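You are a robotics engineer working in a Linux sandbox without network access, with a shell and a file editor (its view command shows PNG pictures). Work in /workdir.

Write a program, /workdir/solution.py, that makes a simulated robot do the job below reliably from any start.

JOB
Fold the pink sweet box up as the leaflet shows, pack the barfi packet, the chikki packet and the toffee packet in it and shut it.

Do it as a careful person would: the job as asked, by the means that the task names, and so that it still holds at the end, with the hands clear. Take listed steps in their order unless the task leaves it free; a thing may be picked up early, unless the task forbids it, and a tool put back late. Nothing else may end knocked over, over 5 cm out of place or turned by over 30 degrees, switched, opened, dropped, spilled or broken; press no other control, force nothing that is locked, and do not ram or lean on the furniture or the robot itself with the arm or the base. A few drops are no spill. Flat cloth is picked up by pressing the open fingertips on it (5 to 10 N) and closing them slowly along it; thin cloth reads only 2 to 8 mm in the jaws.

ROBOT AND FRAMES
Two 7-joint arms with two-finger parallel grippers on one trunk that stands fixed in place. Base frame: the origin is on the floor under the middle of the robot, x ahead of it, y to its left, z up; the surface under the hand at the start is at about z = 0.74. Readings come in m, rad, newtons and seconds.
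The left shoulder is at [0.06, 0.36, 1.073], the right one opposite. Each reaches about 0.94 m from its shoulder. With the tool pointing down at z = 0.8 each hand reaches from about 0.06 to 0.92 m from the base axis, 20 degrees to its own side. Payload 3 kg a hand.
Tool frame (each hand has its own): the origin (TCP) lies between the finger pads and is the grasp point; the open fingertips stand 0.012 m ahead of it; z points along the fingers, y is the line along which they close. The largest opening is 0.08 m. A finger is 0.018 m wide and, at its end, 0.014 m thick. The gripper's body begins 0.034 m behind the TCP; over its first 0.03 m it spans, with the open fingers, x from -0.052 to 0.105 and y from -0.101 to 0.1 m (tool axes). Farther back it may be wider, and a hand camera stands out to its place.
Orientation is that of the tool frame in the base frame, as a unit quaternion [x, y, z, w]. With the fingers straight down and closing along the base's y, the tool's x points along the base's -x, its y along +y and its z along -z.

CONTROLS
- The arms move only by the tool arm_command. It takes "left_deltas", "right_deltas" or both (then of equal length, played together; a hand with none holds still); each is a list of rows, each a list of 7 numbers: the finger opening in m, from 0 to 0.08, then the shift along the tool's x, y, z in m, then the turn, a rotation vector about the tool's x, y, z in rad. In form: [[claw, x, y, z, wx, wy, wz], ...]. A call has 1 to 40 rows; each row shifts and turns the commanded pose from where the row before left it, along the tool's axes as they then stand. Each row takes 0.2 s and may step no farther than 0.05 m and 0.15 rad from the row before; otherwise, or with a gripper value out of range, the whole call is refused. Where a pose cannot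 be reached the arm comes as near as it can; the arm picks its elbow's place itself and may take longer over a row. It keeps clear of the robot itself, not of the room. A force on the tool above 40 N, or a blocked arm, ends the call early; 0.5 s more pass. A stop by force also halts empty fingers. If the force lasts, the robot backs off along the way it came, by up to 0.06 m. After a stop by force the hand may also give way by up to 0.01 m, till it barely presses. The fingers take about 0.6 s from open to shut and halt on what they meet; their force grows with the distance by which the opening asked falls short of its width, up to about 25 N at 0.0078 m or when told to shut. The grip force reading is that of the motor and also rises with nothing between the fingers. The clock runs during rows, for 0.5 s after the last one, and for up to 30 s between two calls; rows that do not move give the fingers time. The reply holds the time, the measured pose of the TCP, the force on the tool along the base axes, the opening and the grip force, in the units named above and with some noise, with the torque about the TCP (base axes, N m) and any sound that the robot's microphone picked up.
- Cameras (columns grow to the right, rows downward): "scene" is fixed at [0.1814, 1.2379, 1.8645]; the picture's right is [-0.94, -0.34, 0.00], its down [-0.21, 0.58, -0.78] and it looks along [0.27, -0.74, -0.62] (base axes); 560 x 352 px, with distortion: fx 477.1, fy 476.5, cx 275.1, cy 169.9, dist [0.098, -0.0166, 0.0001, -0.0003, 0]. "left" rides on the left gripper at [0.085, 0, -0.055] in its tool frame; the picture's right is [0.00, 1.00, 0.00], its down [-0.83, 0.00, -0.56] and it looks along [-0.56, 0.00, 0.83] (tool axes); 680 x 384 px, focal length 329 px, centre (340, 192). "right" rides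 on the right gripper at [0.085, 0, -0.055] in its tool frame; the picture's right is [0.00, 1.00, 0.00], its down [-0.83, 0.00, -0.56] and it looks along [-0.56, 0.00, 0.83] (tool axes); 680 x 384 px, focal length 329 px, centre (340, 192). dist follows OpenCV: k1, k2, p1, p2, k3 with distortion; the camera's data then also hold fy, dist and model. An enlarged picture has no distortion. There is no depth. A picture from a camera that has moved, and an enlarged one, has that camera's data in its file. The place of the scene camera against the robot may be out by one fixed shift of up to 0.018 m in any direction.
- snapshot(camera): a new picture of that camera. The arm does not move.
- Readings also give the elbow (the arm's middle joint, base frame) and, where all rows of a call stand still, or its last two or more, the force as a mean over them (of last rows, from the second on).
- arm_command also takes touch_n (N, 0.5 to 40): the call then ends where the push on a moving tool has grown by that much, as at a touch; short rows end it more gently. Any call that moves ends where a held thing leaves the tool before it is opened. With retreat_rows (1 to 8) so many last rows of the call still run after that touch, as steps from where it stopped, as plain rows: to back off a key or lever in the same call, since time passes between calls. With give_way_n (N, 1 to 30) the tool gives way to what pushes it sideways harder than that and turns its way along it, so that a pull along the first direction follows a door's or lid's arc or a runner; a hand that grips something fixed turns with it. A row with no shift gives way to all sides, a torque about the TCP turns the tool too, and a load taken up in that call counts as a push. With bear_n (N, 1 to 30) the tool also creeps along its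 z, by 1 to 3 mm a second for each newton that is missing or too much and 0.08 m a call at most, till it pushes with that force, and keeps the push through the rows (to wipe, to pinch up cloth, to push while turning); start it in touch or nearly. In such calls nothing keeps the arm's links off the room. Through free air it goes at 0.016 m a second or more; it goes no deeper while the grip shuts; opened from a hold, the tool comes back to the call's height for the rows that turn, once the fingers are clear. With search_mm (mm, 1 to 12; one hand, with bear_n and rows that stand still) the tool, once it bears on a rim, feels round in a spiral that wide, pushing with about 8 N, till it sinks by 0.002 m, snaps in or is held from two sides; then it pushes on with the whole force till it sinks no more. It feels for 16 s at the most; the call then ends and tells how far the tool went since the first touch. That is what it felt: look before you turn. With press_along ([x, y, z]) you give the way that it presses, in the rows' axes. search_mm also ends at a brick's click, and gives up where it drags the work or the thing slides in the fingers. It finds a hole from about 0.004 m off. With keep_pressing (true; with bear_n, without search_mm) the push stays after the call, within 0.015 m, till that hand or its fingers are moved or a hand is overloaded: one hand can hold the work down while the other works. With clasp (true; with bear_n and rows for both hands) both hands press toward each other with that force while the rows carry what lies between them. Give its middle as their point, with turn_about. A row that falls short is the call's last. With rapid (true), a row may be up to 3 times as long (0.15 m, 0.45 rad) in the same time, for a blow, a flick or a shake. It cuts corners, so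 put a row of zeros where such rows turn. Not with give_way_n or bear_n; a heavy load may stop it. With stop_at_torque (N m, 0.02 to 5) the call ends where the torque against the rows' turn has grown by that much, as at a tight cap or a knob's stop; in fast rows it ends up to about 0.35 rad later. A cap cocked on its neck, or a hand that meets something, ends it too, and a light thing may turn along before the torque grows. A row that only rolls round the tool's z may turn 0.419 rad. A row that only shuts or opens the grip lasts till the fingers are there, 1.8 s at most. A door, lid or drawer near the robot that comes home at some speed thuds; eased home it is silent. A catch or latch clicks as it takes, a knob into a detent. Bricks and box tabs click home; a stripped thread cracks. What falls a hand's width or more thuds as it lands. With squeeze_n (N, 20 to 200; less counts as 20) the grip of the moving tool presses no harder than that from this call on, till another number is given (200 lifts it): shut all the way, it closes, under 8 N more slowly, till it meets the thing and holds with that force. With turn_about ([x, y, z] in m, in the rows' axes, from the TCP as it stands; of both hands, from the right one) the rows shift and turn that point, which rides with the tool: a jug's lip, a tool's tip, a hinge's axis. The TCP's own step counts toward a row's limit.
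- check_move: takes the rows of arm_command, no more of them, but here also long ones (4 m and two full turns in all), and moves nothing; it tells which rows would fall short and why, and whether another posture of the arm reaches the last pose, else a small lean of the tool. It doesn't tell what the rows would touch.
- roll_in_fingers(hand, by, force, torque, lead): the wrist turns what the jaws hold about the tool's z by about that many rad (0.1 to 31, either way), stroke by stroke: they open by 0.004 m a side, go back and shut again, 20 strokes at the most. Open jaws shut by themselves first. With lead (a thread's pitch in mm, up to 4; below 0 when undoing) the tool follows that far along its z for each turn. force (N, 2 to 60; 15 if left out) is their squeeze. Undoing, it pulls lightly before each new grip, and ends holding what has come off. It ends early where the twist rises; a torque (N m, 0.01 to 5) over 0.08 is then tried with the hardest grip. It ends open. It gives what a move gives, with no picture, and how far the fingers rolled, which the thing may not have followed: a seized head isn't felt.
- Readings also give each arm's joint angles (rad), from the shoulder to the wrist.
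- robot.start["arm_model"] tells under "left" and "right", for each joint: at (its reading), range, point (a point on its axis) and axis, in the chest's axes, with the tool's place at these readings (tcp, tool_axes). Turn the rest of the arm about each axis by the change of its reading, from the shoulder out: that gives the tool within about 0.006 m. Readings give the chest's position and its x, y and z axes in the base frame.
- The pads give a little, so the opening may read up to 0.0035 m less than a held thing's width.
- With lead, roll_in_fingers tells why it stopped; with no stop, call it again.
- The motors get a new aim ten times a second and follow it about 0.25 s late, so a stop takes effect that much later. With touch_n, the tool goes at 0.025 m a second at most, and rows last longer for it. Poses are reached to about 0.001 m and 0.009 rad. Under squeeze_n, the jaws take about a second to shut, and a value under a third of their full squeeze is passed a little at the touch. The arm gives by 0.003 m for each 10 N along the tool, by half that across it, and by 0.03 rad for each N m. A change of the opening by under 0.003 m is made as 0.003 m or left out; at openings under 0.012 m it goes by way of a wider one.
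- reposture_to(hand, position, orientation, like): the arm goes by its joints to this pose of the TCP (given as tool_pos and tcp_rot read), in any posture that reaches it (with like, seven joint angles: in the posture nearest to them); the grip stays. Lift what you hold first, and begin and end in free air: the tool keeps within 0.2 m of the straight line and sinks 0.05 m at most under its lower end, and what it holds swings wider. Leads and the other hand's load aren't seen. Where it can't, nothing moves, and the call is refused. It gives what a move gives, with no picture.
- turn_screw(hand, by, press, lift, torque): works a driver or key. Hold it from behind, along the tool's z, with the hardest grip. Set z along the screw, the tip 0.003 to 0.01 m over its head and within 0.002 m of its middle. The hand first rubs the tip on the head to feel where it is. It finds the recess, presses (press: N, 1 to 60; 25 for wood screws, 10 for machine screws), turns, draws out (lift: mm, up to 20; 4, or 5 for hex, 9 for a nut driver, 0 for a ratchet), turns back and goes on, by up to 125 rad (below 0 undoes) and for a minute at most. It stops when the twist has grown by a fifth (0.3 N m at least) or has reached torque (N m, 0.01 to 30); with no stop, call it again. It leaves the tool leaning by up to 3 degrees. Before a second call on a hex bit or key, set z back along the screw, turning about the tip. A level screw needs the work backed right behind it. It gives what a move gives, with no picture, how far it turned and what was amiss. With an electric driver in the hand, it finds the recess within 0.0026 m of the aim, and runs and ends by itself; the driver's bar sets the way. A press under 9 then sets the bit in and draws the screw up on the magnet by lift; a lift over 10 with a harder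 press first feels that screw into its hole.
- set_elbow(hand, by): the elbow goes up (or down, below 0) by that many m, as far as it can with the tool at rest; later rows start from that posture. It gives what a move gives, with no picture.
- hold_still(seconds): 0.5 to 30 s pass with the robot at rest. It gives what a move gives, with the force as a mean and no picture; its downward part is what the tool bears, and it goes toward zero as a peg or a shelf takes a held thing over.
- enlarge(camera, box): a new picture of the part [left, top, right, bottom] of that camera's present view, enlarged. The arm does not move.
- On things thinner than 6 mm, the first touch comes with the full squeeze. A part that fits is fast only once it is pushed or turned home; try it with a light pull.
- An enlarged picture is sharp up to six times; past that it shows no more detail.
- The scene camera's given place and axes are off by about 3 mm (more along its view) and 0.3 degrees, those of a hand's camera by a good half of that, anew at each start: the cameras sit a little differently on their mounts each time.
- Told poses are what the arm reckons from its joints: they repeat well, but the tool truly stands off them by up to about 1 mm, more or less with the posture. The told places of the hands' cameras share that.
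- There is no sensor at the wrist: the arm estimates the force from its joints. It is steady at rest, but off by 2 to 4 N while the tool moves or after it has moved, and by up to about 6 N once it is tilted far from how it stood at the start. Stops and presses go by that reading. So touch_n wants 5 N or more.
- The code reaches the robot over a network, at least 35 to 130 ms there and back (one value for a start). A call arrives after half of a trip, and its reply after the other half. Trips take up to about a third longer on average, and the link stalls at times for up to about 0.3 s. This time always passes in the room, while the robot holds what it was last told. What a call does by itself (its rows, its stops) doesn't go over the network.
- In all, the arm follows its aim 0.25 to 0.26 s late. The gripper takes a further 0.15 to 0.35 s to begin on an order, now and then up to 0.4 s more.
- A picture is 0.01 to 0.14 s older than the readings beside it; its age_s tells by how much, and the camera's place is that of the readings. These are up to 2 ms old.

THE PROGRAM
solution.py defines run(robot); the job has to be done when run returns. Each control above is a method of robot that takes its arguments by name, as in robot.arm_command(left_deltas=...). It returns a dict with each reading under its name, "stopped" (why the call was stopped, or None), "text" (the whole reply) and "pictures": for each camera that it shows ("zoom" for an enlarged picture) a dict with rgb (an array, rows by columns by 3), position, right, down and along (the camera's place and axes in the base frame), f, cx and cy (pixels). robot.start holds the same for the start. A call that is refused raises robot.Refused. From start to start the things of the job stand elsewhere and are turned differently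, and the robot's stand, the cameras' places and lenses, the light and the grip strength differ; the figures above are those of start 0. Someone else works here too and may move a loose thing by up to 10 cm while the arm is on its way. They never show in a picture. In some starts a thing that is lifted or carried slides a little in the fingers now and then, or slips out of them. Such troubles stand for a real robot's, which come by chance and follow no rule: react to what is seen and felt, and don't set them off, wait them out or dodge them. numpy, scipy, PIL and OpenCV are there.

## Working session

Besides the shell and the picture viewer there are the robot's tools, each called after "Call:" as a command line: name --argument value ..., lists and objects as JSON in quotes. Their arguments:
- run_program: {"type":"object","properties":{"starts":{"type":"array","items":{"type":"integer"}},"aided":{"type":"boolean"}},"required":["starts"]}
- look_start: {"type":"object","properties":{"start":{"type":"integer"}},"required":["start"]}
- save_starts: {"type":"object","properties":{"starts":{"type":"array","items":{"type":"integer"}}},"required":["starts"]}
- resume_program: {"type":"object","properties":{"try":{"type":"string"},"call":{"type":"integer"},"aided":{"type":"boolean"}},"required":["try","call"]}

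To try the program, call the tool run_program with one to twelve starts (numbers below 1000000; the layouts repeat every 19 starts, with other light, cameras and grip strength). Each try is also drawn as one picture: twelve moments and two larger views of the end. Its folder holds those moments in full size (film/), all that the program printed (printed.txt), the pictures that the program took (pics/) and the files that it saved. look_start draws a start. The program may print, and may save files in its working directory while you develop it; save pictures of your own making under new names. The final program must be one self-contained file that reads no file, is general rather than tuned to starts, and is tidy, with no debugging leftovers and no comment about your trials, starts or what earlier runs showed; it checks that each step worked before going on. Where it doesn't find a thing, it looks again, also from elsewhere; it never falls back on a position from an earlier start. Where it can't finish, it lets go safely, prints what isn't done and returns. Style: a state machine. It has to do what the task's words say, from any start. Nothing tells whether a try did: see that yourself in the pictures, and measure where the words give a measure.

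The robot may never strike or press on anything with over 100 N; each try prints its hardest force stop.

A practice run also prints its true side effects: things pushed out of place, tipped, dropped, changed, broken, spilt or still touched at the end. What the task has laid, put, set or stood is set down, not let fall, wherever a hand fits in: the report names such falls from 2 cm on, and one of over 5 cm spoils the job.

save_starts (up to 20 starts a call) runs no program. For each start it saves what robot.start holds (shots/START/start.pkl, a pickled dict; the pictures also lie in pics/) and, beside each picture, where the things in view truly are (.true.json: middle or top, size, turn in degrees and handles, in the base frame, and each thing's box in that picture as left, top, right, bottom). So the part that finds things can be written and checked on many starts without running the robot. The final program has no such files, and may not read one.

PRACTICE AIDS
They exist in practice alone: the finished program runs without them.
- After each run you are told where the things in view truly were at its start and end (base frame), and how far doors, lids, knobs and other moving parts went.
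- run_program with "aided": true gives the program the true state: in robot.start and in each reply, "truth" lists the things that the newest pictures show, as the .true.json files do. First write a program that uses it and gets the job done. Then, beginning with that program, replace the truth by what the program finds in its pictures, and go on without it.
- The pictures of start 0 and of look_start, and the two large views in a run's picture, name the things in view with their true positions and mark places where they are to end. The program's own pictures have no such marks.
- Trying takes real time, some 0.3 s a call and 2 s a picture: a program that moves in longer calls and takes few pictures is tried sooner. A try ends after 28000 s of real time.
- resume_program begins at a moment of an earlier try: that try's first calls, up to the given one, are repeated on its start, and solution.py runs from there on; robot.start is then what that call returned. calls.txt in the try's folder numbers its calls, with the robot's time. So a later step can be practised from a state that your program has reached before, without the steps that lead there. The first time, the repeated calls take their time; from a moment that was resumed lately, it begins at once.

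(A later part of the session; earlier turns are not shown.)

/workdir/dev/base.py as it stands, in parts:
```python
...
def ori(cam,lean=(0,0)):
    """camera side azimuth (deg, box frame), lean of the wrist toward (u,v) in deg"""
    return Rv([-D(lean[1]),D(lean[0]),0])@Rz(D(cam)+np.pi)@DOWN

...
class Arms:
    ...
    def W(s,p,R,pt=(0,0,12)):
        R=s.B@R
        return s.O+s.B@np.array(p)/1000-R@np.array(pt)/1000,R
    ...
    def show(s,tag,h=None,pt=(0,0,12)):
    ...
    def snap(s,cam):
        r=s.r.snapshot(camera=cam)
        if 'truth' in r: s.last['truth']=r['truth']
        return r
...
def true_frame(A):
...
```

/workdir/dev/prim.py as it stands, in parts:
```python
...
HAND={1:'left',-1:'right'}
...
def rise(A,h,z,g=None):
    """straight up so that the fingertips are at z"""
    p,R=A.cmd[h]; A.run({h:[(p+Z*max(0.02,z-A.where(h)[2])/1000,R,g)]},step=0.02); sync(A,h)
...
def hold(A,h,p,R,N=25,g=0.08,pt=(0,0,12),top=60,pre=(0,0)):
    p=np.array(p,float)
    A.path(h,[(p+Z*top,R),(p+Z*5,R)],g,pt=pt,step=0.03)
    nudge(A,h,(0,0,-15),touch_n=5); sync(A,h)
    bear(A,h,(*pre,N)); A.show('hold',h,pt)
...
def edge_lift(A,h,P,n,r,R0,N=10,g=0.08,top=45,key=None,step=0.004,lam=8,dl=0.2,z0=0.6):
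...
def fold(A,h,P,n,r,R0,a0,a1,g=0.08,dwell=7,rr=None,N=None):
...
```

View /workdir/pics/m.png

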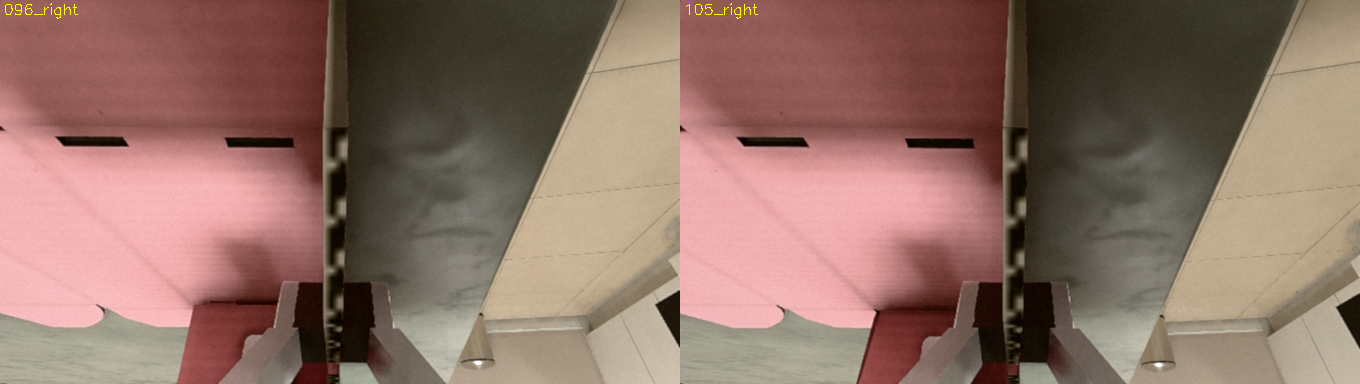

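View /workdir/runs/020_start0/film.png

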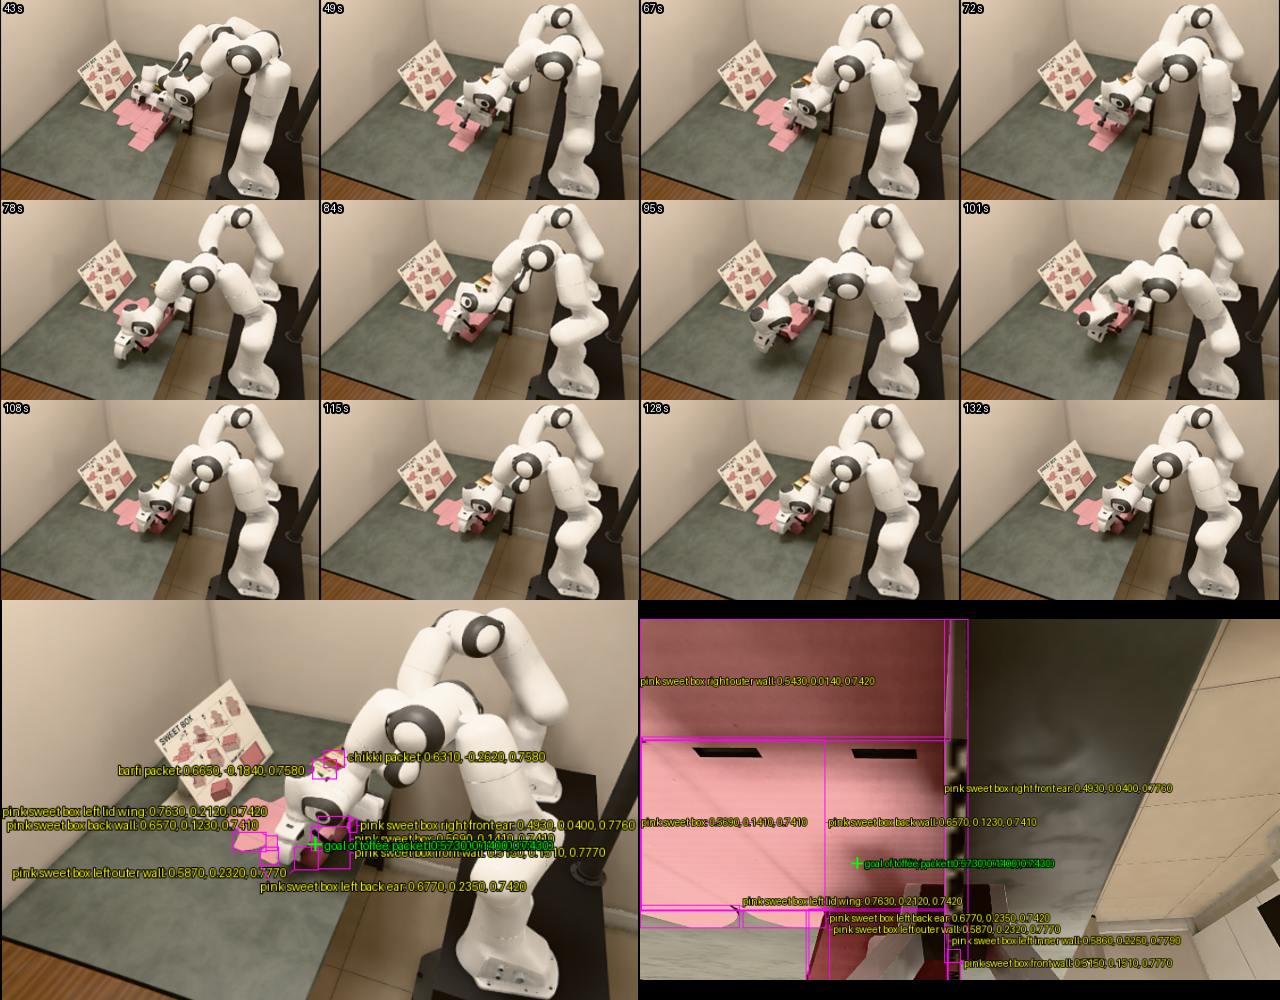

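```bash
cd /workdir; grep -n "def run" -A14 runs/017_start0/solution.py | head -40; python - <<'E'
import json,glob
for k in range(19):
    f=glob.glob(f'shots/{k}/pics/*scene.true.json')[0]
    T=json.load(open(f)); T=T if isinstance(T,list) else T.get('things',T)
    o=f'{k}: '
    for t in T:
        if t['name'] in('pink sweet box',) or 'packet' in t['name'] and 'barfi' in t['name']: o+=f"{t['name'][:5]} {t['centre']} {t['yaw']} "
    print(o)
E
```

```text
36:    def run(s,paths,step=0.04,ang=0.13,**kw):
37-        """paths: hand -> list of (p,R,g) world; equal length"""
38-        rows={h:[] for h in paths}; cur={h:s.cmd[h] for h in paths}; gs=dict(s.grip)
39-        for i in range(len(next(iter(paths.values())))):
40-            n=1
41-            for h in paths:
42-                p,R,g=paths[h][i]; p0,R0=cur[h]
43-                n=max(n,int(np.ceil(np.linalg.norm(p-p0)/step-1e-6)),int(np.ceil(Rot.from_matrix(R0.T@R).magnitude()/ang)))
44-            for h in paths:
45-                p,R,g=paths[h][i]; p0,R0=cur[h]
46-                if g is not None: gs[h]=g
47-                rv=Rot.from_matrix(R0.T@R).as_rotvec();Rc=R0
48-                for k in range(n):
49-                    rows[h].append([float(x) for x in (gs[h],*(Rc.T@((p-p0)/n)),*(rv/n))]); Rc=Rc@Rv(rv/n)
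50-                cur[h]=(p,R)
--
148:def run(robot):
149-    A=Arms(robot); true_frame(A)
150-    RH=ori(-90,(0,-15))
151-    A.run({'right':[(*A.W((60,-50,100),RH),0.08)],'left':[(*A.W((-150,60,120),ori(90)),0.08)]})
152-    hold(A,'right',(60,-50,5),RH,27)
153-    edge_lift(A,'left',(-54,40),(-1,0),70.4,ori(90),N=10)
154-    rise(A,'right',30); true_frame(A)
155-    hold(A,'right',(135,-55,5),RH,27,top=25)
156-    fold(A,'left',(-54,50),(-1,0),70.4,ori(90),max(8,A.angles()['F']),138)
157-    rise(A,'left',120); rise(A,'right',60); A.snap('scene'); true_frame(A)
158-    for s in (1,-1):
159-        w,o=HAND[s],HAND[-s]
160-        RH=ori(-90*s,(0,-15*s))
161-        A.run({o:[(*A.W((110,-60*s,100),RH),0.08)],w:[(*A.W((90,200*s,120),ori(180)),0.08)]})
162-        hold(A,o,(110,-55*s,5),RH,25)
0: pink  [0.569, 0.142, 0.741] -101.0 barfi [0.665, -0.184, 0.758] 156.0 
1: pink  [0.513, 0.113, 0.741] -117.0 barfi [0.475, -0.241, 0.758] -129.0 
2: pink  [0.531, 0.116, 0.741] -90.0 barfi [0.737, -0.143, 0.758] 172.0 
3: pink  [0.527, 0.127, 0.741] -86.0 barfi [0.584, -0.203, 0.758] -175.0 
4: pink  [0.425, 0.073, 0.741] -80.0 barfi [0.611, -0.385, 0.758] 11.0 
5: pink  [0.436, 0.131, 0.741] -97.0 barfi [0.441, -0.342, 0.758] -39.0 
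6: pink  [0.612, 0.23, 0.741] -43.0 barfi [0.692, -0.379, 0.758] 15.0 
7: pink  [0.571, 0.001, 0.741] -103.0 barfi [0.555, -0.308, 0.758] -153.0 
8: pink  [0.537, -0.013, 0.741] -97.0 barfi [0.653, -0.377, 0.758] -83.0 
9: pink  [0.506, 0.162, 0.741] -46.0 barfi [0.426, -0.218, 0.758] -147.0 
10: pink  [0.524, 0.172, 0.741] -88.0 barfi [0.546, -0.348, 0.758] -38.0 
11: pink  [0.427, 0.113, 0.741] -72.0 barfi [0.688, -0.272, 0.758] 96.0 
12: pink  [0.421, 0.148, 0.741] -83.0 barfi [0.682, -0.28, 0.758] 98.0 
13: pink  [0.431, 0.059, 0.741] -72.0 barfi [0.515, -0.452, 0.758] -55.0 
14: pink  [0.603, 0.183, 0.741] -89.0 barfi [0.72, -0.184, 0.758] 156.0 
15: pink  [0.467, 0.102, 0.741] -76.0 barfi [0.707, -0.167, 0.758] 177.0 
16: pink  [0.422, 0.163, 0.741] -70.0 barfi [0.586, -0.14, 0.758] 177.0 
17: pink  [0.508, 0.132, 0.741] -109.0 barfi [0.49, -0.208, 0.758] -139.0 
18: pink  [0.522, 0.078, 0.741] -109.0 barfi [0.475, -0.304, 0.758] -114.0 
```

```bash
cd /workdir; sed -n 158,170p runs/017_start0/solution.py; cat > dev/p1.py <<'E'
def run(robot):
    A=Arms(robot); true_frame(A)
    s=1; w,o=HAND[s],HAND[-s]
    RH=ori(-90*s,(0,-15*s))
    A.run({o:[(*A.W((110,-60*s,100),RH),0.08)],w:[(*A.W((90,200*s,120),ori(180)),0.08)]})
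    A.snap('scene');A.snap('left'); true_frame(A)
    hold(A,o,(110,-55*s,5),RH,25)
    edge_lift(A,w,(84,90*s),(0,s),49.5,ori(180),N=8)
    fold(A,w,(84,90*s),(0,s),49.5,ori(180),12,152)
    A.snap('left'); A.show('end')
    A.last=robot.hold_still(seconds=25); A.show('later')
    rise(A,o,60); rise(A,w,100)
E
cat dev/base.py dev/prim.py dev/p1.py > solution.py
```

```text
    for s in (1,-1):
        w,o=HAND[s],HAND[-s]
        RH=ori(-90*s,(0,-15*s))
        A.run({o:[(*A.W((110,-60*s,100),RH),0.08)],w:[(*A.W((90,200*s,120),ori(180)),0.08)]})
        hold(A,o,(110,-55*s,5),RH,25)
        edge_lift(A,w,(84,90*s),(0,s),49.5,ori(180),N=8)
        k='lbe' if s>0 else 'rbe'
        fold(A,w,(84,90*s),(0,s),49.5,ori(180),max(8,A.angles().get(k,17)),152)
        rise(A,w,120); rise(A,o,100); A.snap('scene'); true_frame(A)
```

Call:
run_program --starts '[2,3,7,10,14]' --aided true

```text
start 2: the program ran to its end; ended at 64 s after 21 calls; force stops 0; side effects: none; picture: runs/021_start2/film.png
truly, at the start (base frame, m): pink sweet box middle [0.531, 0.116, 0.741], turned -90.0 degrees; barfi packet middle [0.737, -0.143, 0.758], turned 172.0 degrees; pink sweet box inside top [0.535, 0.116, 0.743], turned -90.0 degrees; chikki packet middle [0.726, -0.227, 0.758], turned 172.0 degrees; toffee packet middle [0.714, -0.311, 0.758], turned 172.0 degrees; pink sweet box back wall middle [0.621, 0.116, 0.741], turned to -0.0 degrees (shut 90.0, open 0.0); pink sweet box left outer wall middle [0.531, 0.245, 0.741], turned to -0.0 degrees (shut 90.0, open 0.0); pink sweet box front wall middle [0.442, 0.116, 0.741], turned to -0.0 degrees (shut 90.0, open 0.0); pink sweet box left back ear middle [0.619, 0.23, 0.741], turned to 0.0 degrees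 (shut 90.0, open 0.0); pink sweet box left front ear middle [0.443, 0.229, 0.741], turned to -0.0 degrees (shut 90.0, open 0.0); pink sweet box left wall top middle [0.531, 0.284, 0.741], turned to 0.0 degrees (shut 90.0, open 0.0); pink sweet box right inner wall middle [0.532, -0.09, 0.741], turned to 0.0 degrees (shut 90.0, open 0.0); pink sweet box right outer wall middle [0.532, -0.013, 0.741], turned to -0.0 degrees (shut 90.0, open 0.0); pink sweet box right back ear middle [0.62, 0.002, 0.741], turned to 0.0 degrees (shut 90.0, open 0.0); pink sweet box lid middle [0.709, 0.116, 0.741], turned to -0.0 degrees (shut 90.0, open 0.0); pink sweet box left inner wall middle [0.531, 0.322, 0.741], turned to 0.0 degrees (shut 90.0, open 0.0)
truly, at the end (base frame, m): pink sweet box middle [0.53, 0.116, 0.742], turned -90.0 degrees; barfi packet middle [0.737, -0.143, 0.758], turned 172.0 degrees; pink sweet box inside top [0.534, 0.116, 0.743], turned -90.0 degrees; chikki packet middle [0.726, -0.227, 0.758], turned 172.0 degrees; toffee packet middle [0.714, -0.311, 0.758], turned 172.0 degrees; pink sweet box right back ear middle [0.619, 0.002, 0.742], turned to 0.0 degrees (shut 90.0, open 0.0); pink sweet box back wall middle [0.62, 0.116, 0.742], turned to -0.0 degrees (shut 90.0, open 0.0); pink sweet box right lid wing middle [0.707, 0.007, 0.742], turned to 0.0 degrees (shut 90.0, open 0.0); pink sweet box lid middle [0.708, 0.116, 0.742], turned to -0.0 degrees (shut 90.0, open 0.0); pink sweet box left back ear middle [0.618, 0.205, 0.766], turned to 91.0 degrees (shut 90.0, open 0.0); pink sweet box right outer wall middle [0.53, -0.013, 0.742], turned to 0.0 degrees (shut 90.0, open 0.0); pink sweet box left wall top middle [0.53, 0.283, 0.742],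 turned to -0.0 degrees (shut 90.0, open 0.0); pink sweet box left outer wall middle [0.53, 0.245, 0.742], turned to 0.0 degrees (shut 90.0, open 0.0); pink sweet box left inner wall middle [0.53, 0.322, 0.742], turned to 0.0 degrees (shut 90.0, open 0.0); pink sweet box left lid wing middle [0.707, 0.224, 0.742], turned to 0.0 degrees (shut 90.0, open 0.0); pink sweet box right wall top middle [0.531, -0.052, 0.742], turned to -0.0 degrees (shut 90.0, open 0.0)
truly, parts that move: pink sweet box back wall turns from 90 (shut) to 0 (open) degrees: -0 at the start, -0 to -0 on the way, -0 at the end; pink sweet box left outer wall turns from 90 (shut) to 0 (open) degrees: -0 at the start, -0 to -0 on the way, 0 at the end; pink sweet box front wall turns from 90 (shut) to 0 (open) degrees: -0 at the start, -0 to -0 on the way, -0 at the end; pink sweet box left back ear turns from 90 (shut) to 0 (open) degrees: 0 at the start, 0 to 153.7 on the way, 91 at the end; pink sweet box left front ear turns from 90 (shut) to 0 (open) degrees: -0 at the start, -0 to -0 on the way, -0 at the end; pink sweet box left wall top turns from 90 (shut) to 0 (open) degrees: 0 at the start, 0 to 0 on the way, -0 at the end; pink sweet box right inner wall turns from 90 (shut) to 0 (open) degrees: 0 at the start, 0 to 0 on the way, 0 at the end; pink sweet box right outer wall turns from 90 (shut) to 0 (open) degrees: -0 at the start, -0 to -0 on the way, 0 at the end

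start 3: the program ran to its end; ended at 64 s after 21 calls; force stops 0; side effects: none; picture: runs/021_start3/film.png
truly, at the start (base frame, m): pink sweet box middle [0.527, 0.127, 0.741], turned -86.0 degrees; barfi packet middle [0.584, -0.203, 0.758], turned -175.0 degrees; pink sweet box inside top [0.531, 0.127, 0.743], turned -86.0 degrees; chikki packet middle [0.592, -0.288, 0.758], turned -175.0 degrees; toffee packet middle [0.599, -0.372, 0.758], turned -175.0 degrees; pink sweet box back wall middle [0.617, 0.133, 0.741], turned to -0.0 degrees (shut 90.0, open 0.0); pink sweet box lid middle [0.704, 0.139, 0.741], turned to -0.0 degrees (shut 90.0, open 0.0); pink sweet box left back ear middle [0.608, 0.247, 0.741], turned to 0.0 degrees (shut 90.0, open 0.0); pink sweet box left lid wing middle [0.697, 0.247, 0.741], turned to 0.0 degrees (shut 90.0, open 0.0); sweets board middle [0.592, -0.288, 0.745], turned -175.0 degrees; pink sweet box tuck flap middle [0.788, 0.144, 0.741], turned to -0.0 degrees (shut 90.0, open 0.0); pink sweet box right lid wing middle [0.711, 0.031, 0.741], turned to 0.0 degrees (shut 90.0, open 0.0); pink sweet box right back ear middle [0.622, 0.019, 0.741], turned to 0.0 degrees (shut 90.0, open 0.0); pink sweet box left outer wall middle [0.519, 0.256, 0.741], turned to -0.0 degrees (shut 90.0, open 0.0); pink sweet box left wall top middle [0.516, 0.295, 0.741], turned to 0.0 degrees (shut 90.0, open 0.0); sweet box leaflet middle [0.941, 0.141, 0.873], turned -85.0 degrees
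truly, at the end (base frame, m): pink sweet box middle [0.526, 0.127, 0.742], turned -86.0 degrees; barfi packet middle [0.584, -0.203, 0.758], turned -175.0 degrees; pink sweet box inside top [0.53, 0.127, 0.743], turned -86.0 degrees; chikki packet middle [0.592, -0.288, 0.758], turned -175.0 degrees; toffee packet middle [0.599, -0.372, 0.758], turned -175.0 degrees; pink sweet box right back ear middle [0.622, 0.019, 0.742], turned to 0.0 degrees (shut 90.0, open 0.0); pink sweet box back wall middle [0.616, 0.132, 0.742], turned to -0.0 degrees (shut 90.0, open 0.0); pink sweet box right lid wing middle [0.71, 0.03, 0.742], turned to 0.0 degrees (shut 90.0, open 0.0); pink sweet box lid middle [0.703, 0.138, 0.741], turned to 0.0 degrees (shut 90.0, open 0.0); pink sweet box left back ear middle [0.608, 0.222, 0.766], turned to 90.6 degrees (shut 90.0, open 0.0); pink sweet box left wall top middle [0.516, 0.294, 0.742], turned to -0.0 degrees (shut 90.0, open 0.0); pink sweet box right outer wall middle [0.535, -0.002, 0.742], turned to -0.0 degrees (shut 90.0, open 0.0); pink sweet box left outer wall middle [0.518, 0.255, 0.742], turned to -0.0 degrees (shut 90.0, open 0.0); pink sweet box left inner wall middle [0.513, 0.332, 0.742], turned to 0.0 degrees (shut 90.0, open 0.0); pink sweet box left lid wing middle [0.696, 0.246, 0.742], turned to 0.0 degrees (shut 90.0, open 0.0); pink sweet box tuck flap middle [0.787, 0.143, 0.742], turned to 0.0 degrees (shut 90.0, open 0.0)
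truly, parts that move: pink sweet box back wall turns from 90 (shut) to 0 (open) degrees: -0 at the start, -0 to -0 on the way, -0 at the end; pink sweet box lid turns from 90 (shut) to 0 (open) degrees: -0 at the start, -0 to -0 on the way, 0 at the end; pink sweet box left back ear turns from 90 (shut) to 0 (open) degrees: 0 at the start, 0 to 153.2 on the way, 90.6 at the end; pink sweet box left lid wing turns from 90 (shut) to 0 (open) degrees: 0 at the start, 0 to 0 on the way, 0 at the end; pink sweet box tuck flap turns from 90 (shut) to 0 (open) degrees: -0 at the start, -0 to -0 on the way, 0 at the end; pink sweet box right lid wing turns from 90 (shut) to 0 (open) degrees: 0 at the start, 0 to 0 on the way, 0 at the end; pink sweet box right back ear turns from 90 (shut) to 0 (open) degrees: 0 at the start, 0 to 0 on the way, 0 at the end; pink sweet box left outer wall turns from 90 (shut) to 0 (open) degrees: -0 at the start, -0 to -0 on the way, -0 at the end

start 7: the program ran to its end; ended at 63 s after 20 calls; force stops 0; side effects: none; picture: runs/021_start7/film.png
truly, at the start (base frame, m): pink sweet box middle [0.571, 0.001, 0.741], turned -103.0 degrees; barfi packet middle [0.555, -0.308, 0.758], turned -153.0 degrees; pink sweet box inside top [0.575, 0.0, 0.743], turned -103.0 degrees; chikki packet middle [0.594, -0.384, 0.758], turned -153.0 degrees; toffee packet middle [0.632, -0.46, 0.758], turned -153.0 degrees; pink sweet box front wall middle [0.484, 0.021, 0.741], turned to 0.0 degrees (shut 90.0, open 0.0); pink sweet box left front ear middle [0.51, 0.131, 0.741], turned to -0.0 degrees (shut 90.0, open 0.0); pink sweet box left outer wall middle [0.6, 0.127, 0.741], turned to -0.0 degrees (shut 90.0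, open 0.0); pink sweet box left wall top middle [0.608, 0.165, 0.741], turned to 0.0 degrees (shut 90.0, open 0.0); pink sweet box right front ear middle [0.461, -0.091, 0.741], turned to -0.0 degrees (shut 90.0, open 0.0); pink sweet box left inner wall middle [0.616, 0.202, 0.741], turned to 0.0 degrees (shut 90.0, open 0.0); pink sweet box back wall middle [0.659, -0.018, 0.741], turned to -0.0 degrees (shut 90.0, open 0.0); pink sweet box left back ear middle [0.682, 0.093, 0.741], turned to 0.0 degrees (shut 90.0, open 0.0); sweets board middle [0.594, -0.384, 0.745], turned -153.0 degrees; pink sweet box right outer wall middle [0.543, -0.125, 0.741], turned to -0.0 degrees (shut 90.0, open 0.0); pink sweet box right inner wall middle [0.526, -0.2, 0.741], turned to 0.0 degrees (shut 90.0, open 0.0)
truly, at the end (base frame, m): pink sweet box middle [0.571, 0.001, 0.742], turned -103.0 degrees; barfi packet middle [0.555, -0.308, 0.758], turned -153.0 degrees; pink sweet box inside top [0.575, 0.001, 0.743], turned -103.0 degrees; chikki packet middle [0.594, -0.384, 0.758], turned -153.0 degrees; toffee packet middle [0.632, -0.46, 0.758], turned -153.0 degrees; pink sweet box right back ear middle [0.632, -0.129, 0.742], turned to 0.0 degrees (shut 90.0, open 0.0); pink sweet box back wall middle [0.659, -0.018, 0.742], turned to 0.0 degrees (shut 90.0, open 0.0); pink sweet box right lid wing middle [0.72, -0.143, 0.742], turned to 0.0 degrees (shut 90.0, open 0.0); pink sweet box lid middle [0.744, -0.037, 0.742], turned to -0.0 degrees (shut 90.0, open 0.0); pink sweet box left back ear middle [0.677, 0.07, 0.766], turned to 89.9 degrees (shut 90.0, open 0.0); pink sweet box left wall top middle [0.608, 0.165, 0.742], turned to 0.0 degrees (shut 90.0, open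 0.0); pink sweet box right outer wall middle [0.543, -0.124, 0.742], turned to 0.0 degrees (shut 90.0, open 0.0); pink sweet box left outer wall middle [0.599, 0.127, 0.742], turned to 0.0 degrees (shut 90.0, open 0.0); pink sweet box left inner wall middle [0.616, 0.203, 0.742], turned to 0.0 degrees (shut 90.0, open 0.0); pink sweet box left lid wing middle [0.768, 0.068, 0.742], turned to 0.0 degrees (shut 90.0, open 0.0); pink sweet box tuck flap middle [0.826, -0.056, 0.742], turned to 0.0 degrees (shut 90.0, open 0.0)
truly, parts that move: pink sweet box front wall turns from 90 (shut) to 0 (open) degrees: 0 at the start, 0 to 0 on the way, 0 at the end; pink sweet box left front ear turns from 90 (shut) to 0 (open) degrees: -0 at the start, -0 to -0 on the way, -0 at the end; pink sweet box left outer wall turns from 90 (shut) to 0 (open) degrees: -0 at the start, -0 to -0 on the way, 0 at the end; pink sweet box left wall top turns from 90 (shut) to 0 (open) degrees: 0 at the start, 0 to 0 on the way, 0 at the end; pink sweet box right front ear turns from 90 (shut) to 0 (open) degrees: -0 at the start, -0 to -0 on the way, -0 at the end; pink sweet box left inner wall turns from 90 (shut) to 0 (open) degrees: 0 at the start, 0 to 0 on the way, 0 at the end; pink sweet box back wall turns from 90 (shut) to 0 (open) degrees: -0 at the start, -0 to -0 on the way, 0 at the end; pink sweet box left back ear turns from 90 (shut) to 0 (open) degrees: 0 at the start, 0 to 152.5 on the way, 89.9 at the end

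start 10: the program ran to its end; ended at 64 s after 21 calls; force stops 0; side effects: none; picture: runs/021_start10/film.png
truly, at the start (base frame, m): pink sweet box middle [0.524, 0.172, 0.741], turned -88.0 degrees; barfi packet middle [0.546, -0.348, 0.758], turned -38.0 degrees; pink sweet box inside top [0.528, 0.172, 0.743], turned -88.0 degrees; chikki packet middle [0.598, -0.281, 0.758], turned -38.0 degrees; toffee packet middle [0.65, -0.214, 0.758], turned -38.0 degrees; pink sweet box back wall middle [0.614, 0.175, 0.741], turned to -0.0 degrees (shut 90.0, open 0.0); pink sweet box lid middle [0.702, 0.178, 0.741], turned to -0.0 degrees (shut 90.0, open 0.0); pink sweet box left back ear middle [0.608, 0.289, 0.741], turned to 0.0 degrees (shut 90.0, open 0.0); pink sweet box left lid wing middle [0.698, 0.286, 0.741], turned to 0.0 degrees (shut 90.0, open 0.0); sweets board middle [0.598, -0.281, 0.745], turned -38.0 degrees; pink sweet box right back ear middle [0.616, 0.061, 0.741], turned to 0.0 degrees (shut 90.0, open 0.0); pink sweet box right lid wing middle [0.705, 0.07, 0.741], turned to 0.0 degrees (shut 90.0, open 0.0); pink sweet box tuck flap middle [0.786, 0.181, 0.741], turned to -0.0 degrees (shut 90.0, open 0.0); pink sweet box left outer wall middle [0.52, 0.301, 0.741], turned to -0.0 degrees (shut 90.0, open 0.0); pink sweet box right outer wall middle [0.529, 0.043, 0.741], turned to -0.0 degrees (shut 90.0, open 0.0); pink sweet box left wall top middle [0.519, 0.339, 0.741], turned to 0.0 degrees (shut 90.0, open 0.0)
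truly, at the end (base frame, m): pink sweet box middle [0.523, 0.171, 0.742], turned -88.0 degrees; barfi packet middle [0.546, -0.348, 0.758], turned -38.0 degrees; pink sweet box inside top [0.527, 0.171, 0.743], turned -88.0 degrees; chikki packet middle [0.598, -0.281, 0.758], turned -38.0 degrees; toffee packet middle [0.65, -0.214, 0.758], turned -38.0 degrees; pink sweet box right back ear middle [0.615, 0.06, 0.742], turned to 0.0 degrees (shut 90.0, open 0.0); pink sweet box back wall middle [0.613, 0.174, 0.742], turned to 0.0 degrees (shut 90.0, open 0.0); pink sweet box right lid wing middle [0.704, 0.069, 0.742], turned to 0.0 degrees (shut 90.0, open 0.0); pink sweet box lid middle [0.701, 0.177, 0.742], turned to -0.0 degrees (shut 90.0, open 0.0); pink sweet box left back ear middle [0.608, 0.288, 0.742], turned to 0.2 degrees (shut 90.0, open 0.0); pink sweet box left wall top middle [0.518, 0.339, 0.742], turned to 0.0 degrees (shut 90.0, open 0.0); pink sweet box right outer wall middle [0.527, 0.042, 0.742], turned to 0.0 degrees (shut 90.0, open 0.0); pink sweet box left outer wall middle [0.519, 0.3, 0.742], turned to 0.0 degrees (shut 90.0, open 0.0); pink sweet box left inner wall middle [0.516, 0.377, 0.742], turned to 0.0 degrees (shut 90.0, open 0.0); pink sweet box left lid wing middle [0.697, 0.285, 0.742], turned to 0.0 degrees (shut 90.0, open 0.0); pink sweet box tuck flap middle [0.785, 0.18, 0.742], turned to 0.0 degrees (shut 90.0, open 0.0)
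truly, parts that move: pink sweet box back wall turns from 90 (shut) to 0 (open) degrees: -0 at the start, -0 to -0 on the way, 0 at the end; pink sweet box lid turns from 90 (shut) to 0 (open) degrees: -0 at the start, -0 to -0 on the way, -0 at the end; pink sweet box left back ear turns from 90 (shut) to 0 (open) degrees: 0 at the start, 0 to 0.2 on the way, 0.2 at the end; pink sweet box left lid wing turns from 90 (shut) to 0 (open) degrees: 0 at the start, 0 to 0 on the way, 0 at the end; pink sweet box right back ear turns from 90 (shut) to 0 (open) degrees: 0 at the start, 0 to 0 on the way, 0 at the end; pink sweet box right lid wing turns from 90 (shut) to 0 (open) degrees: 0 at the start, 0 to 0 on the way, 0 at the end; pink sweet box tuck flap turns from 90 (shut) to 0 (open) degrees: -0 at the start, -0 to -0 on the way, 0 at the end; pink sweet box left outer wall turns from 90 (shut) to 0 (open) degrees: -0 at the start, -0 to -0 on the way, 0 at the end

start 14: the program ran to its end; ended at 65 s after 21 calls; force stops 0; side effects: none; picture: runs/021_start14/film.png
truly, at the start (base frame, m): pink sweet box middle [0.603, 0.183, 0.741], turned -89.0 degrees; barfi packet middle [0.72, -0.184, 0.758], turned 156.0 degrees; pink sweet box inside top [0.607, 0.183, 0.743], turned -89.0 degrees; chikki packet middle [0.685, -0.261, 0.758], turned 156.0 degrees; toffee packet middle [0.65, -0.339, 0.758], turned 156.0 degrees; sweets board middle [0.685, -0.261, 0.745], turned 156.0 degrees; pink sweet box front wall middle [0.514, 0.181, 0.741], turned to 0.0 degrees (shut 90.0, open 0.0); pink sweet box back wall middle [0.693, 0.185, 0.741], turned to -0.0 degrees (shut 90.0, open 0.0); pink sweet box right inner wall middle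 [0.608, -0.023, 0.741], turned to 0.0 degrees (shut 90.0, open 0.0); pink sweet box right outer wall middle [0.606, 0.054, 0.741], turned to -0.0 degrees (shut 90.0, open 0.0); pink sweet box left outer wall middle [0.6, 0.312, 0.741], turned to -0.0 degrees (shut 90.0, open 0.0); pink sweet box right front ear middle [0.518, 0.067, 0.741], turned to -0.0 degrees (shut 90.0, open 0.0); pink sweet box left front ear middle [0.512, 0.295, 0.741], turned to -0.0 degrees (shut 90.0, open 0.0); pink sweet box right back ear middle [0.694, 0.071, 0.741], turned to 0.0 degrees (shut 90.0, open 0.0); pink sweet box left back ear middle [0.688, 0.299, 0.741], turned to 0.0 degrees (shut 90.0, open 0.0); pink sweet box right wall top middle [0.607, 0.015, 0.741], turned to 0.0 degrees (shut 90.0, open 0.0)
truly, at the end (base frame, m): pink sweet box middle [0.602, 0.183, 0.742], turned -89.0 degrees; barfi packet middle [0.72, -0.184, 0.758], turned 156.0 degrees; pink sweet box inside top [0.606, 0.183, 0.743], turned -89.0 degrees; chikki packet middle [0.685, -0.261, 0.758], turned 156.0 degrees; toffee packet middle [0.65, -0.339, 0.758], turned 156.0 degrees; pink sweet box right back ear middle [0.693, 0.071, 0.742], turned to 0.0 degrees (shut 90.0, open 0.0); pink sweet box back wall middle [0.692, 0.185, 0.742], turned to -0.0 degrees (shut 90.0, open 0.0); pink sweet box right lid wing middle [0.781, 0.078, 0.742], turned to 0.0 degrees (shut 90.0, open 0.0); pink sweet box lid middle [0.779, 0.187, 0.741], turned to 0.0 degrees (shut 90.0, open 0.0); pink sweet box left back ear middle [0.688, 0.274, 0.766], turned to 90.7 degrees (shut 90.0, open 0.0); pink sweet box right outer wall middle [0.605, 0.054, 0.742], turned to 0.0 degrees (shut 90.0, open 0.0); pink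 sweet box left wall top middle [0.598, 0.35, 0.742], turned to -0.0 degrees (shut 90.0, open 0.0); pink sweet box left outer wall middle [0.599, 0.312, 0.742], turned to 0.0 degrees (shut 90.0, open 0.0); pink sweet box left inner wall middle [0.597, 0.389, 0.742], turned to 0.0 degrees (shut 90.0, open 0.0); pink sweet box left lid wing middle [0.777, 0.295, 0.742], turned to 0.0 degrees (shut 90.0, open 0.0); pink sweet box tuck flap middle [0.864, 0.188, 0.742], turned to 0.0 degrees (shut 90.0, open 0.0)
truly, parts that move: pink sweet box front wall turns from 90 (shut) to 0 (open) degrees: 0 at the start, 0 to 0 on the way, 0 at the end; pink sweet box back wall turns from 90 (shut) to 0 (open) degrees: -0 at the start, -0 to -0 on the way, -0 at the end; pink sweet box right inner wall turns from 90 (shut) to 0 (open) degrees: 0 at the start, 0 to 0 on the way, 0 at the end; pink sweet box right outer wall turns from 90 (shut) to 0 (open) degrees: -0 at the start, -0 to -0 on the way, 0 at the end; pink sweet box left outer wall turns from 90 (shut) to 0 (open) degrees: -0 at the start, -0 to -0 on the way, 0 at the end; pink sweet box right front ear turns from 90 (shut) to 0 (open) degrees: -0 at the start, -0 to -0 on the way, -0 at the end; pink sweet box left front ear turns from 90 (shut) to 0 (open) degrees: -0 at the start, -0 to -0 on the way, -0 at the end; pink sweet box right back ear turns from 90 (shut) to 0 (open) degrees: 0 at the start, 0 to 0 on the way, 0 at the end
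```

```bash
cd /workdir; for d in $(ls -d runs/*|tail -5); do echo $d; grep -v 'stopped in row' $d/log.txt | cut -c1-170; done
```

```text
runs/021_start10
frame 0.5245 0.1718 2.02 11
frame 0.5244 0.1717 2.03 13
hold t=9.4 r [109.9 -55.    4.8] F[ 0.5 -1.6 23.1] g79.9 e[0 0 0]  box[0 0 2] 2 0
 in t=14.4 l [ 83.  131.9   3.1] F[-0.7  3.9  3. ] g79.4 e[0 0 0]  box[0 0 2] 2 0
 up t=17.2 l [83.3 97.6 34.4] F[-0.1  0.3  1.1] g80.0 e[0 0 0]  box[0 0 2] 2 0
 rel t=18.6 l [ 83.2 127.1  40. ] F[-0.3 -0.8  0.4] g80.0 e[0 0 0]  box[0 0 2] 2 0
 over t=25.5 l [83.5 56.5 20.4] F[-0.1  1.7  2. ] g80.0 e[0 0 0]  box[0 0 2] 2 0
 dwell t=33.1 l [83.4 56.6 20.5] F[-0.   1.7  1.9] g80.0 e[0 0 0]  box[0 0 2] 2 0
 back t=35.7 l [ 84.4 102.8  75.2] F[-0.8 -0.7  0. ] g80.0 e[0 0 0]  box[0 0 2] 2 0
end t=35.7  box[0 0 2] 2 0
later t=61.4  box[0 0 2] 2 0
runs/021_start14
frame 0.603 0.183 1.29 11
frame 0.603 0.1829 1.32 13
hold t=9.2 r [109.9 -55.    5. ] F[-0.9 -0.6 23.4] g80.0 e[0 0 0]  box[0 0 2] 1 0
 in t=13.9 l [ 83.6 138.9   0.6] F[2.  8.2 1.1] g78.8 e[0 0 0]  box[0 0 2] 1 0
 up t=16.6 l [ 83.8 125.7  36.4] F[-0.7  3.4  3.1] g79.2 e[0 0 0] lbe=45.6 box[0 0 2] 1 0
 rel t=18.7 l [ 83.9 153.4  39.9] F[ 0.7 -2.   0.9] g80.0 e[0 0 0] lbe=18.0 box[0 0 2] 1 0
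 over t=26.4 l [84.4 57.1 20.7] F[ 0.9 -0.6  2.6] g80.0 e[0 0 0] lbe=153.1 box[0 0 2] 1 0
 dwell t=34.0 l [84.4 57.1 20.5] F[ 1.  -0.4  2.5] g80.0 e[0 0 0] lbe=153.2 box[0 0 2] 1 0
 back t=37.3 l [ 84.2 103.2  75. ] F[ 1.2 -2.   0.2] g80.0 e[0 0 0] lbe=90.7 box[0 0 2] 1 0
end t=37.3 lbe=90.7 box[0 0 2] 1 0
later t=62.9 lbe=90.7 box[0 0 2] 1 0
runs/021_start2
frame 0.5313 0.1158 0.19 12
frame 0.5313 0.1157 0.16 12
hold t=9.6 r [109.7 -55.4   5. ] F[ 0.3 -0.5 22.9] g80.0 e[0 0 0]  box[0 0 2] 0 0
 in t=14.3 l [ 82.9 138.5   1.4] F[-2.   7.7  1.4] g79.0 e[0 0 0]  box[0 0 2] 0 0
 up t=17.1 l [ 82.8 125.7  36.6] F[-0.1  3.3  0.8] g79.6 e[0 0 0] lbe=44.4 box[0 0 2] 0 0
 rel t=18.5 l [ 82.9 154.7  41.8] F[ 0.5 -0.4 -1.1] g80.0 e[0 0 0] lbe=17.3 box[0 0 2] 0 0
 over t=25.6 l [84.3 56.8 20.1] F[0.4 0.1 0.9] g80.0 e[0 0 0] lbe=153.7 box[0 0 2] 0 0
 dwell t=33.2 l [84.2 56.9 20.1] F[ 0.8 -0.5  1.2] g80.0 e[0 0 0] lbe=153.7 box[0 0 2] 0 0
 back t=35.8 l [ 84.2 102.9  73.6] F[-0.  -1.3 -1.9] g80.0 e[0 0 0] lbe=91.0 box[0 0 2] 0 0
end t=35.8 lbe=91.0 box[0 0 2] 0 0
later t=61.5 lbe=91.0 box[0 0 2] 0 0
runs/021_start3
frame 0.5271 0.127 3.78 10
frame 0.5271 0.127 3.76 13
hold t=9.4 r [110.6 -55.1   5.2] F[ 0.9 -0.6 24. ] g80.0 e[0 0 0]  box[0 0 2] 4 0
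 in t=14.2 l [ 82.9 138.5   0.8] F[ 1.3  7.6 -0.6] g78.8 e[0 0 0]  box[0 0 2] 4 0
 up t=17.0 l [ 82.9 125.1  37.1] F[-1.4  1.9  2.5] g79.4 e[0 0 0] lbe=46.2 box[0 0 2] 4 0
 rel t=18.6 l [ 83.2 153.6  41.7] F[ 1.1 -0.7  0. ] g80.0 e[0 0 0] lbe=18.5 box[0 0 2] 4 0
 over t=25.6 l [83.2 56.8 20.6] F[ 1.6 -0.6  0.9] g80.0 e[0 0 0] lbe=153.2 box[0 0 2] 4 0
 dwell t=33.2 l [83.  56.9 20.6] F[ 1.3 -0.8  1. ] g80.0 e[0 0 0] lbe=153.1 box[0 0 2] 4 0
 back t=35.8 l [ 83.4 102.7  74. ] F[-0.9 -2.1  0.9] g80.0 e[0 0 0] lbe=90.6 box[0 0 2] 4 0
end t=35.8 lbe=90.6 box[0 0 2] 4 0
later t=61.5 lbe=90.6 box[0 0 2] 4 0
runs/021_start7
frame 0.5714 0.001 -12.66 11
frame 0.5714 0.0011 -12.57 12
hold t=9.5 r [109.7 -55.3   5.1] F[-1.6 -1.2 23.2] g80.0 e[0 0 0]  box[1 0 2] -13 0
 in t=14.2 l [ 84.4 139.    1.1] F[-1.3  8.   3.2] g79.0 e[0 0 0]  box[1 0 2] -13 0
 up t=17.0 l [ 84.3 126.   36.7] F[-1.   4.3  4.9] g79.6 e[0 0 0] lbe=45.2 box[1 0 2] -13 0
 rel t=18.4 l [ 84.  154.   40.7] F[0.1 0.4 0.7] g80.0 e[0 0 0] lbe=17.9 box[1 0 2] -13 0
 over t=25.3 l [84.3 56.9 21.3] F[-0.1 -1.1  1.2] g80.0 e[0 0 0] lbe=152.5 box[1 0 2] -13 0
 dwell t=32.9 l [84.2 57.  21.5] F[-0.1 -1.5  1.4] g80.0 e[0 0 0] lbe=152.2 box[1 0 2] -13 0
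 back t=35.5 l [ 83.7 103.8  75.5] F[-0.8 -1.   1.1] g80.0 e[0 0 0] lbe=89.9 box[1 0 2] -13 0
end t=35.5 lbe=89.9 box[1 0 2] -13 0
later t=61.3 lbe=89.9 box[1 0 2] -13 0
```

```bash
cd /workdir; cat dev/lay.py; ls pics; cat runs/021_start10/calls.txt | head -14; head -30 runs/021_start10/log.txt | cut -c1-200
```

```text
import cv2,numpy as np,pickle
def project(c,P):
    d=P-c['position'];z=d@c['along'];x=(d@c['right'])/z;y=(d@c['down'])/z
    if 'dist' in c:
        k1,k2,p1,p2,k3=c['dist'];r2=x*x+y*y;f=1+k1*r2+k2*r2*r2+k3*r2**3
        f=np.where(r2>1.2,50,f)
        x,y=x*f+2*p1*x*y+p2*(r2+2*x*x),y*f+p1*(r2+2*y*y)+2*p2*x*y
    return c['f']*x+c['cx']-.5,c.get('fy',c['f'])*y+c['cy']-.5,z
s=0.0035
xs=np.arange(1.1,0.25,-s);ys=np.arange(0.6,-0.6,-s)
P=np.stack([*np.meshgrid(xs,ys,indexing='ij'),np.full((len(xs),len(ys)),0.742)],-1)
T=[]
for i in range(19):
    st=pickle.load(open(f'shots/{i}/start.pkl','rb'));c=st['pictures']['scene']
    u,v,z=project(c,P)
    w=cv2.remap(c['rgb'][...,::-1].copy(),u.astype('f4'),v.astype('f4'),cv2.INTER_LINEAR)
    for x in (0.4,0.6,0.8,1.0): cv2.line(w,(0,int((1.1-x)/s)),(999,int((1.1-x)/s)),(255,255,0),1)
    for y in (-0.2,0,0.2): cv2.line(w,(int((0.6-y)/s),0),(int((0.6-y)/s),999),(255,255,0),1)
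    cv2.putText(w,str(i),(3,20),0,0.7,(0,255,255),2);T.append(w)
T.append(T[0]*0)
cv2.imwrite('pics/m.png',np.vstack([np.hstack(T[r*4:r*4+4]) for r in range(5)]))
blank.png
leaf.png
m.png
rect.png
scenes0.png
scenes1.png
1 3.2 s arm_command
2 3.3 s snapshot
3 3.4 s snapshot
4 4.8 s arm_command
5 6.2 s arm_command
6 7.6 s arm_command
7 8.6 s arm_command
8 9.4 s arm_command
9 11.0 s arm_command
10 12.2 s arm_command
11 14.4 s arm_command
12 17.2 s arm_command
13 18.6 s arm_command
14 19.7 s arm_command
frame 0.5245 0.1718 2.02 11
frame 0.5244 0.1717 2.03 13
  >> stopped in row 4 (right hand): the force on the tool changed by as much as was asked; the commanded pose now lies on the row's line, as far along as the tool got
hold t=9.4 r [109.9 -55.    4.8] F[ 0.5 -1.6 23.1] g79.9 e[0 0 0]  box[0 0 2] 2 0
 in t=14.4 l [ 83.  131.9   3.1] F[-0.7  3.9  3. ] g79.4 e[0 0 0]  box[0 0 2] 2 0
 up t=17.2 l [83.3 97.6 34.4] F[-0.1  0.3  1.1] g80.0 e[0 0 0]  box[0 0 2] 2 0
 rel t=18.6 l [ 83.2 127.1  40. ] F[-0.3 -0.8  0.4] g80.0 e[0 0 0]  box[0 0 2] 2 0
 over t=25.5 l [83.5 56.5 20.4] F[-0.1  1.7  2. ] g80.0 e[0 0 0]  box[0 0 2] 2 0
 dwell t=33.1 l [83.4 56.6 20.5] F[-0.   1.7  1.9] g80.0 e[0 0 0]  box[0 0 2] 2 0
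 back t=35.7 l [ 84.4 102.8  75.2] F[-0.8 -0.7  0. ] g80.0 e[0 0 0]  box[0 0 2] 2 0
end t=35.7  box[0 0 2] 2 0
later t=61.4  box[0 0 2] 2 0
```

```bash
cd /workdir; python dev/lay.py
```

```text
(no output)
```

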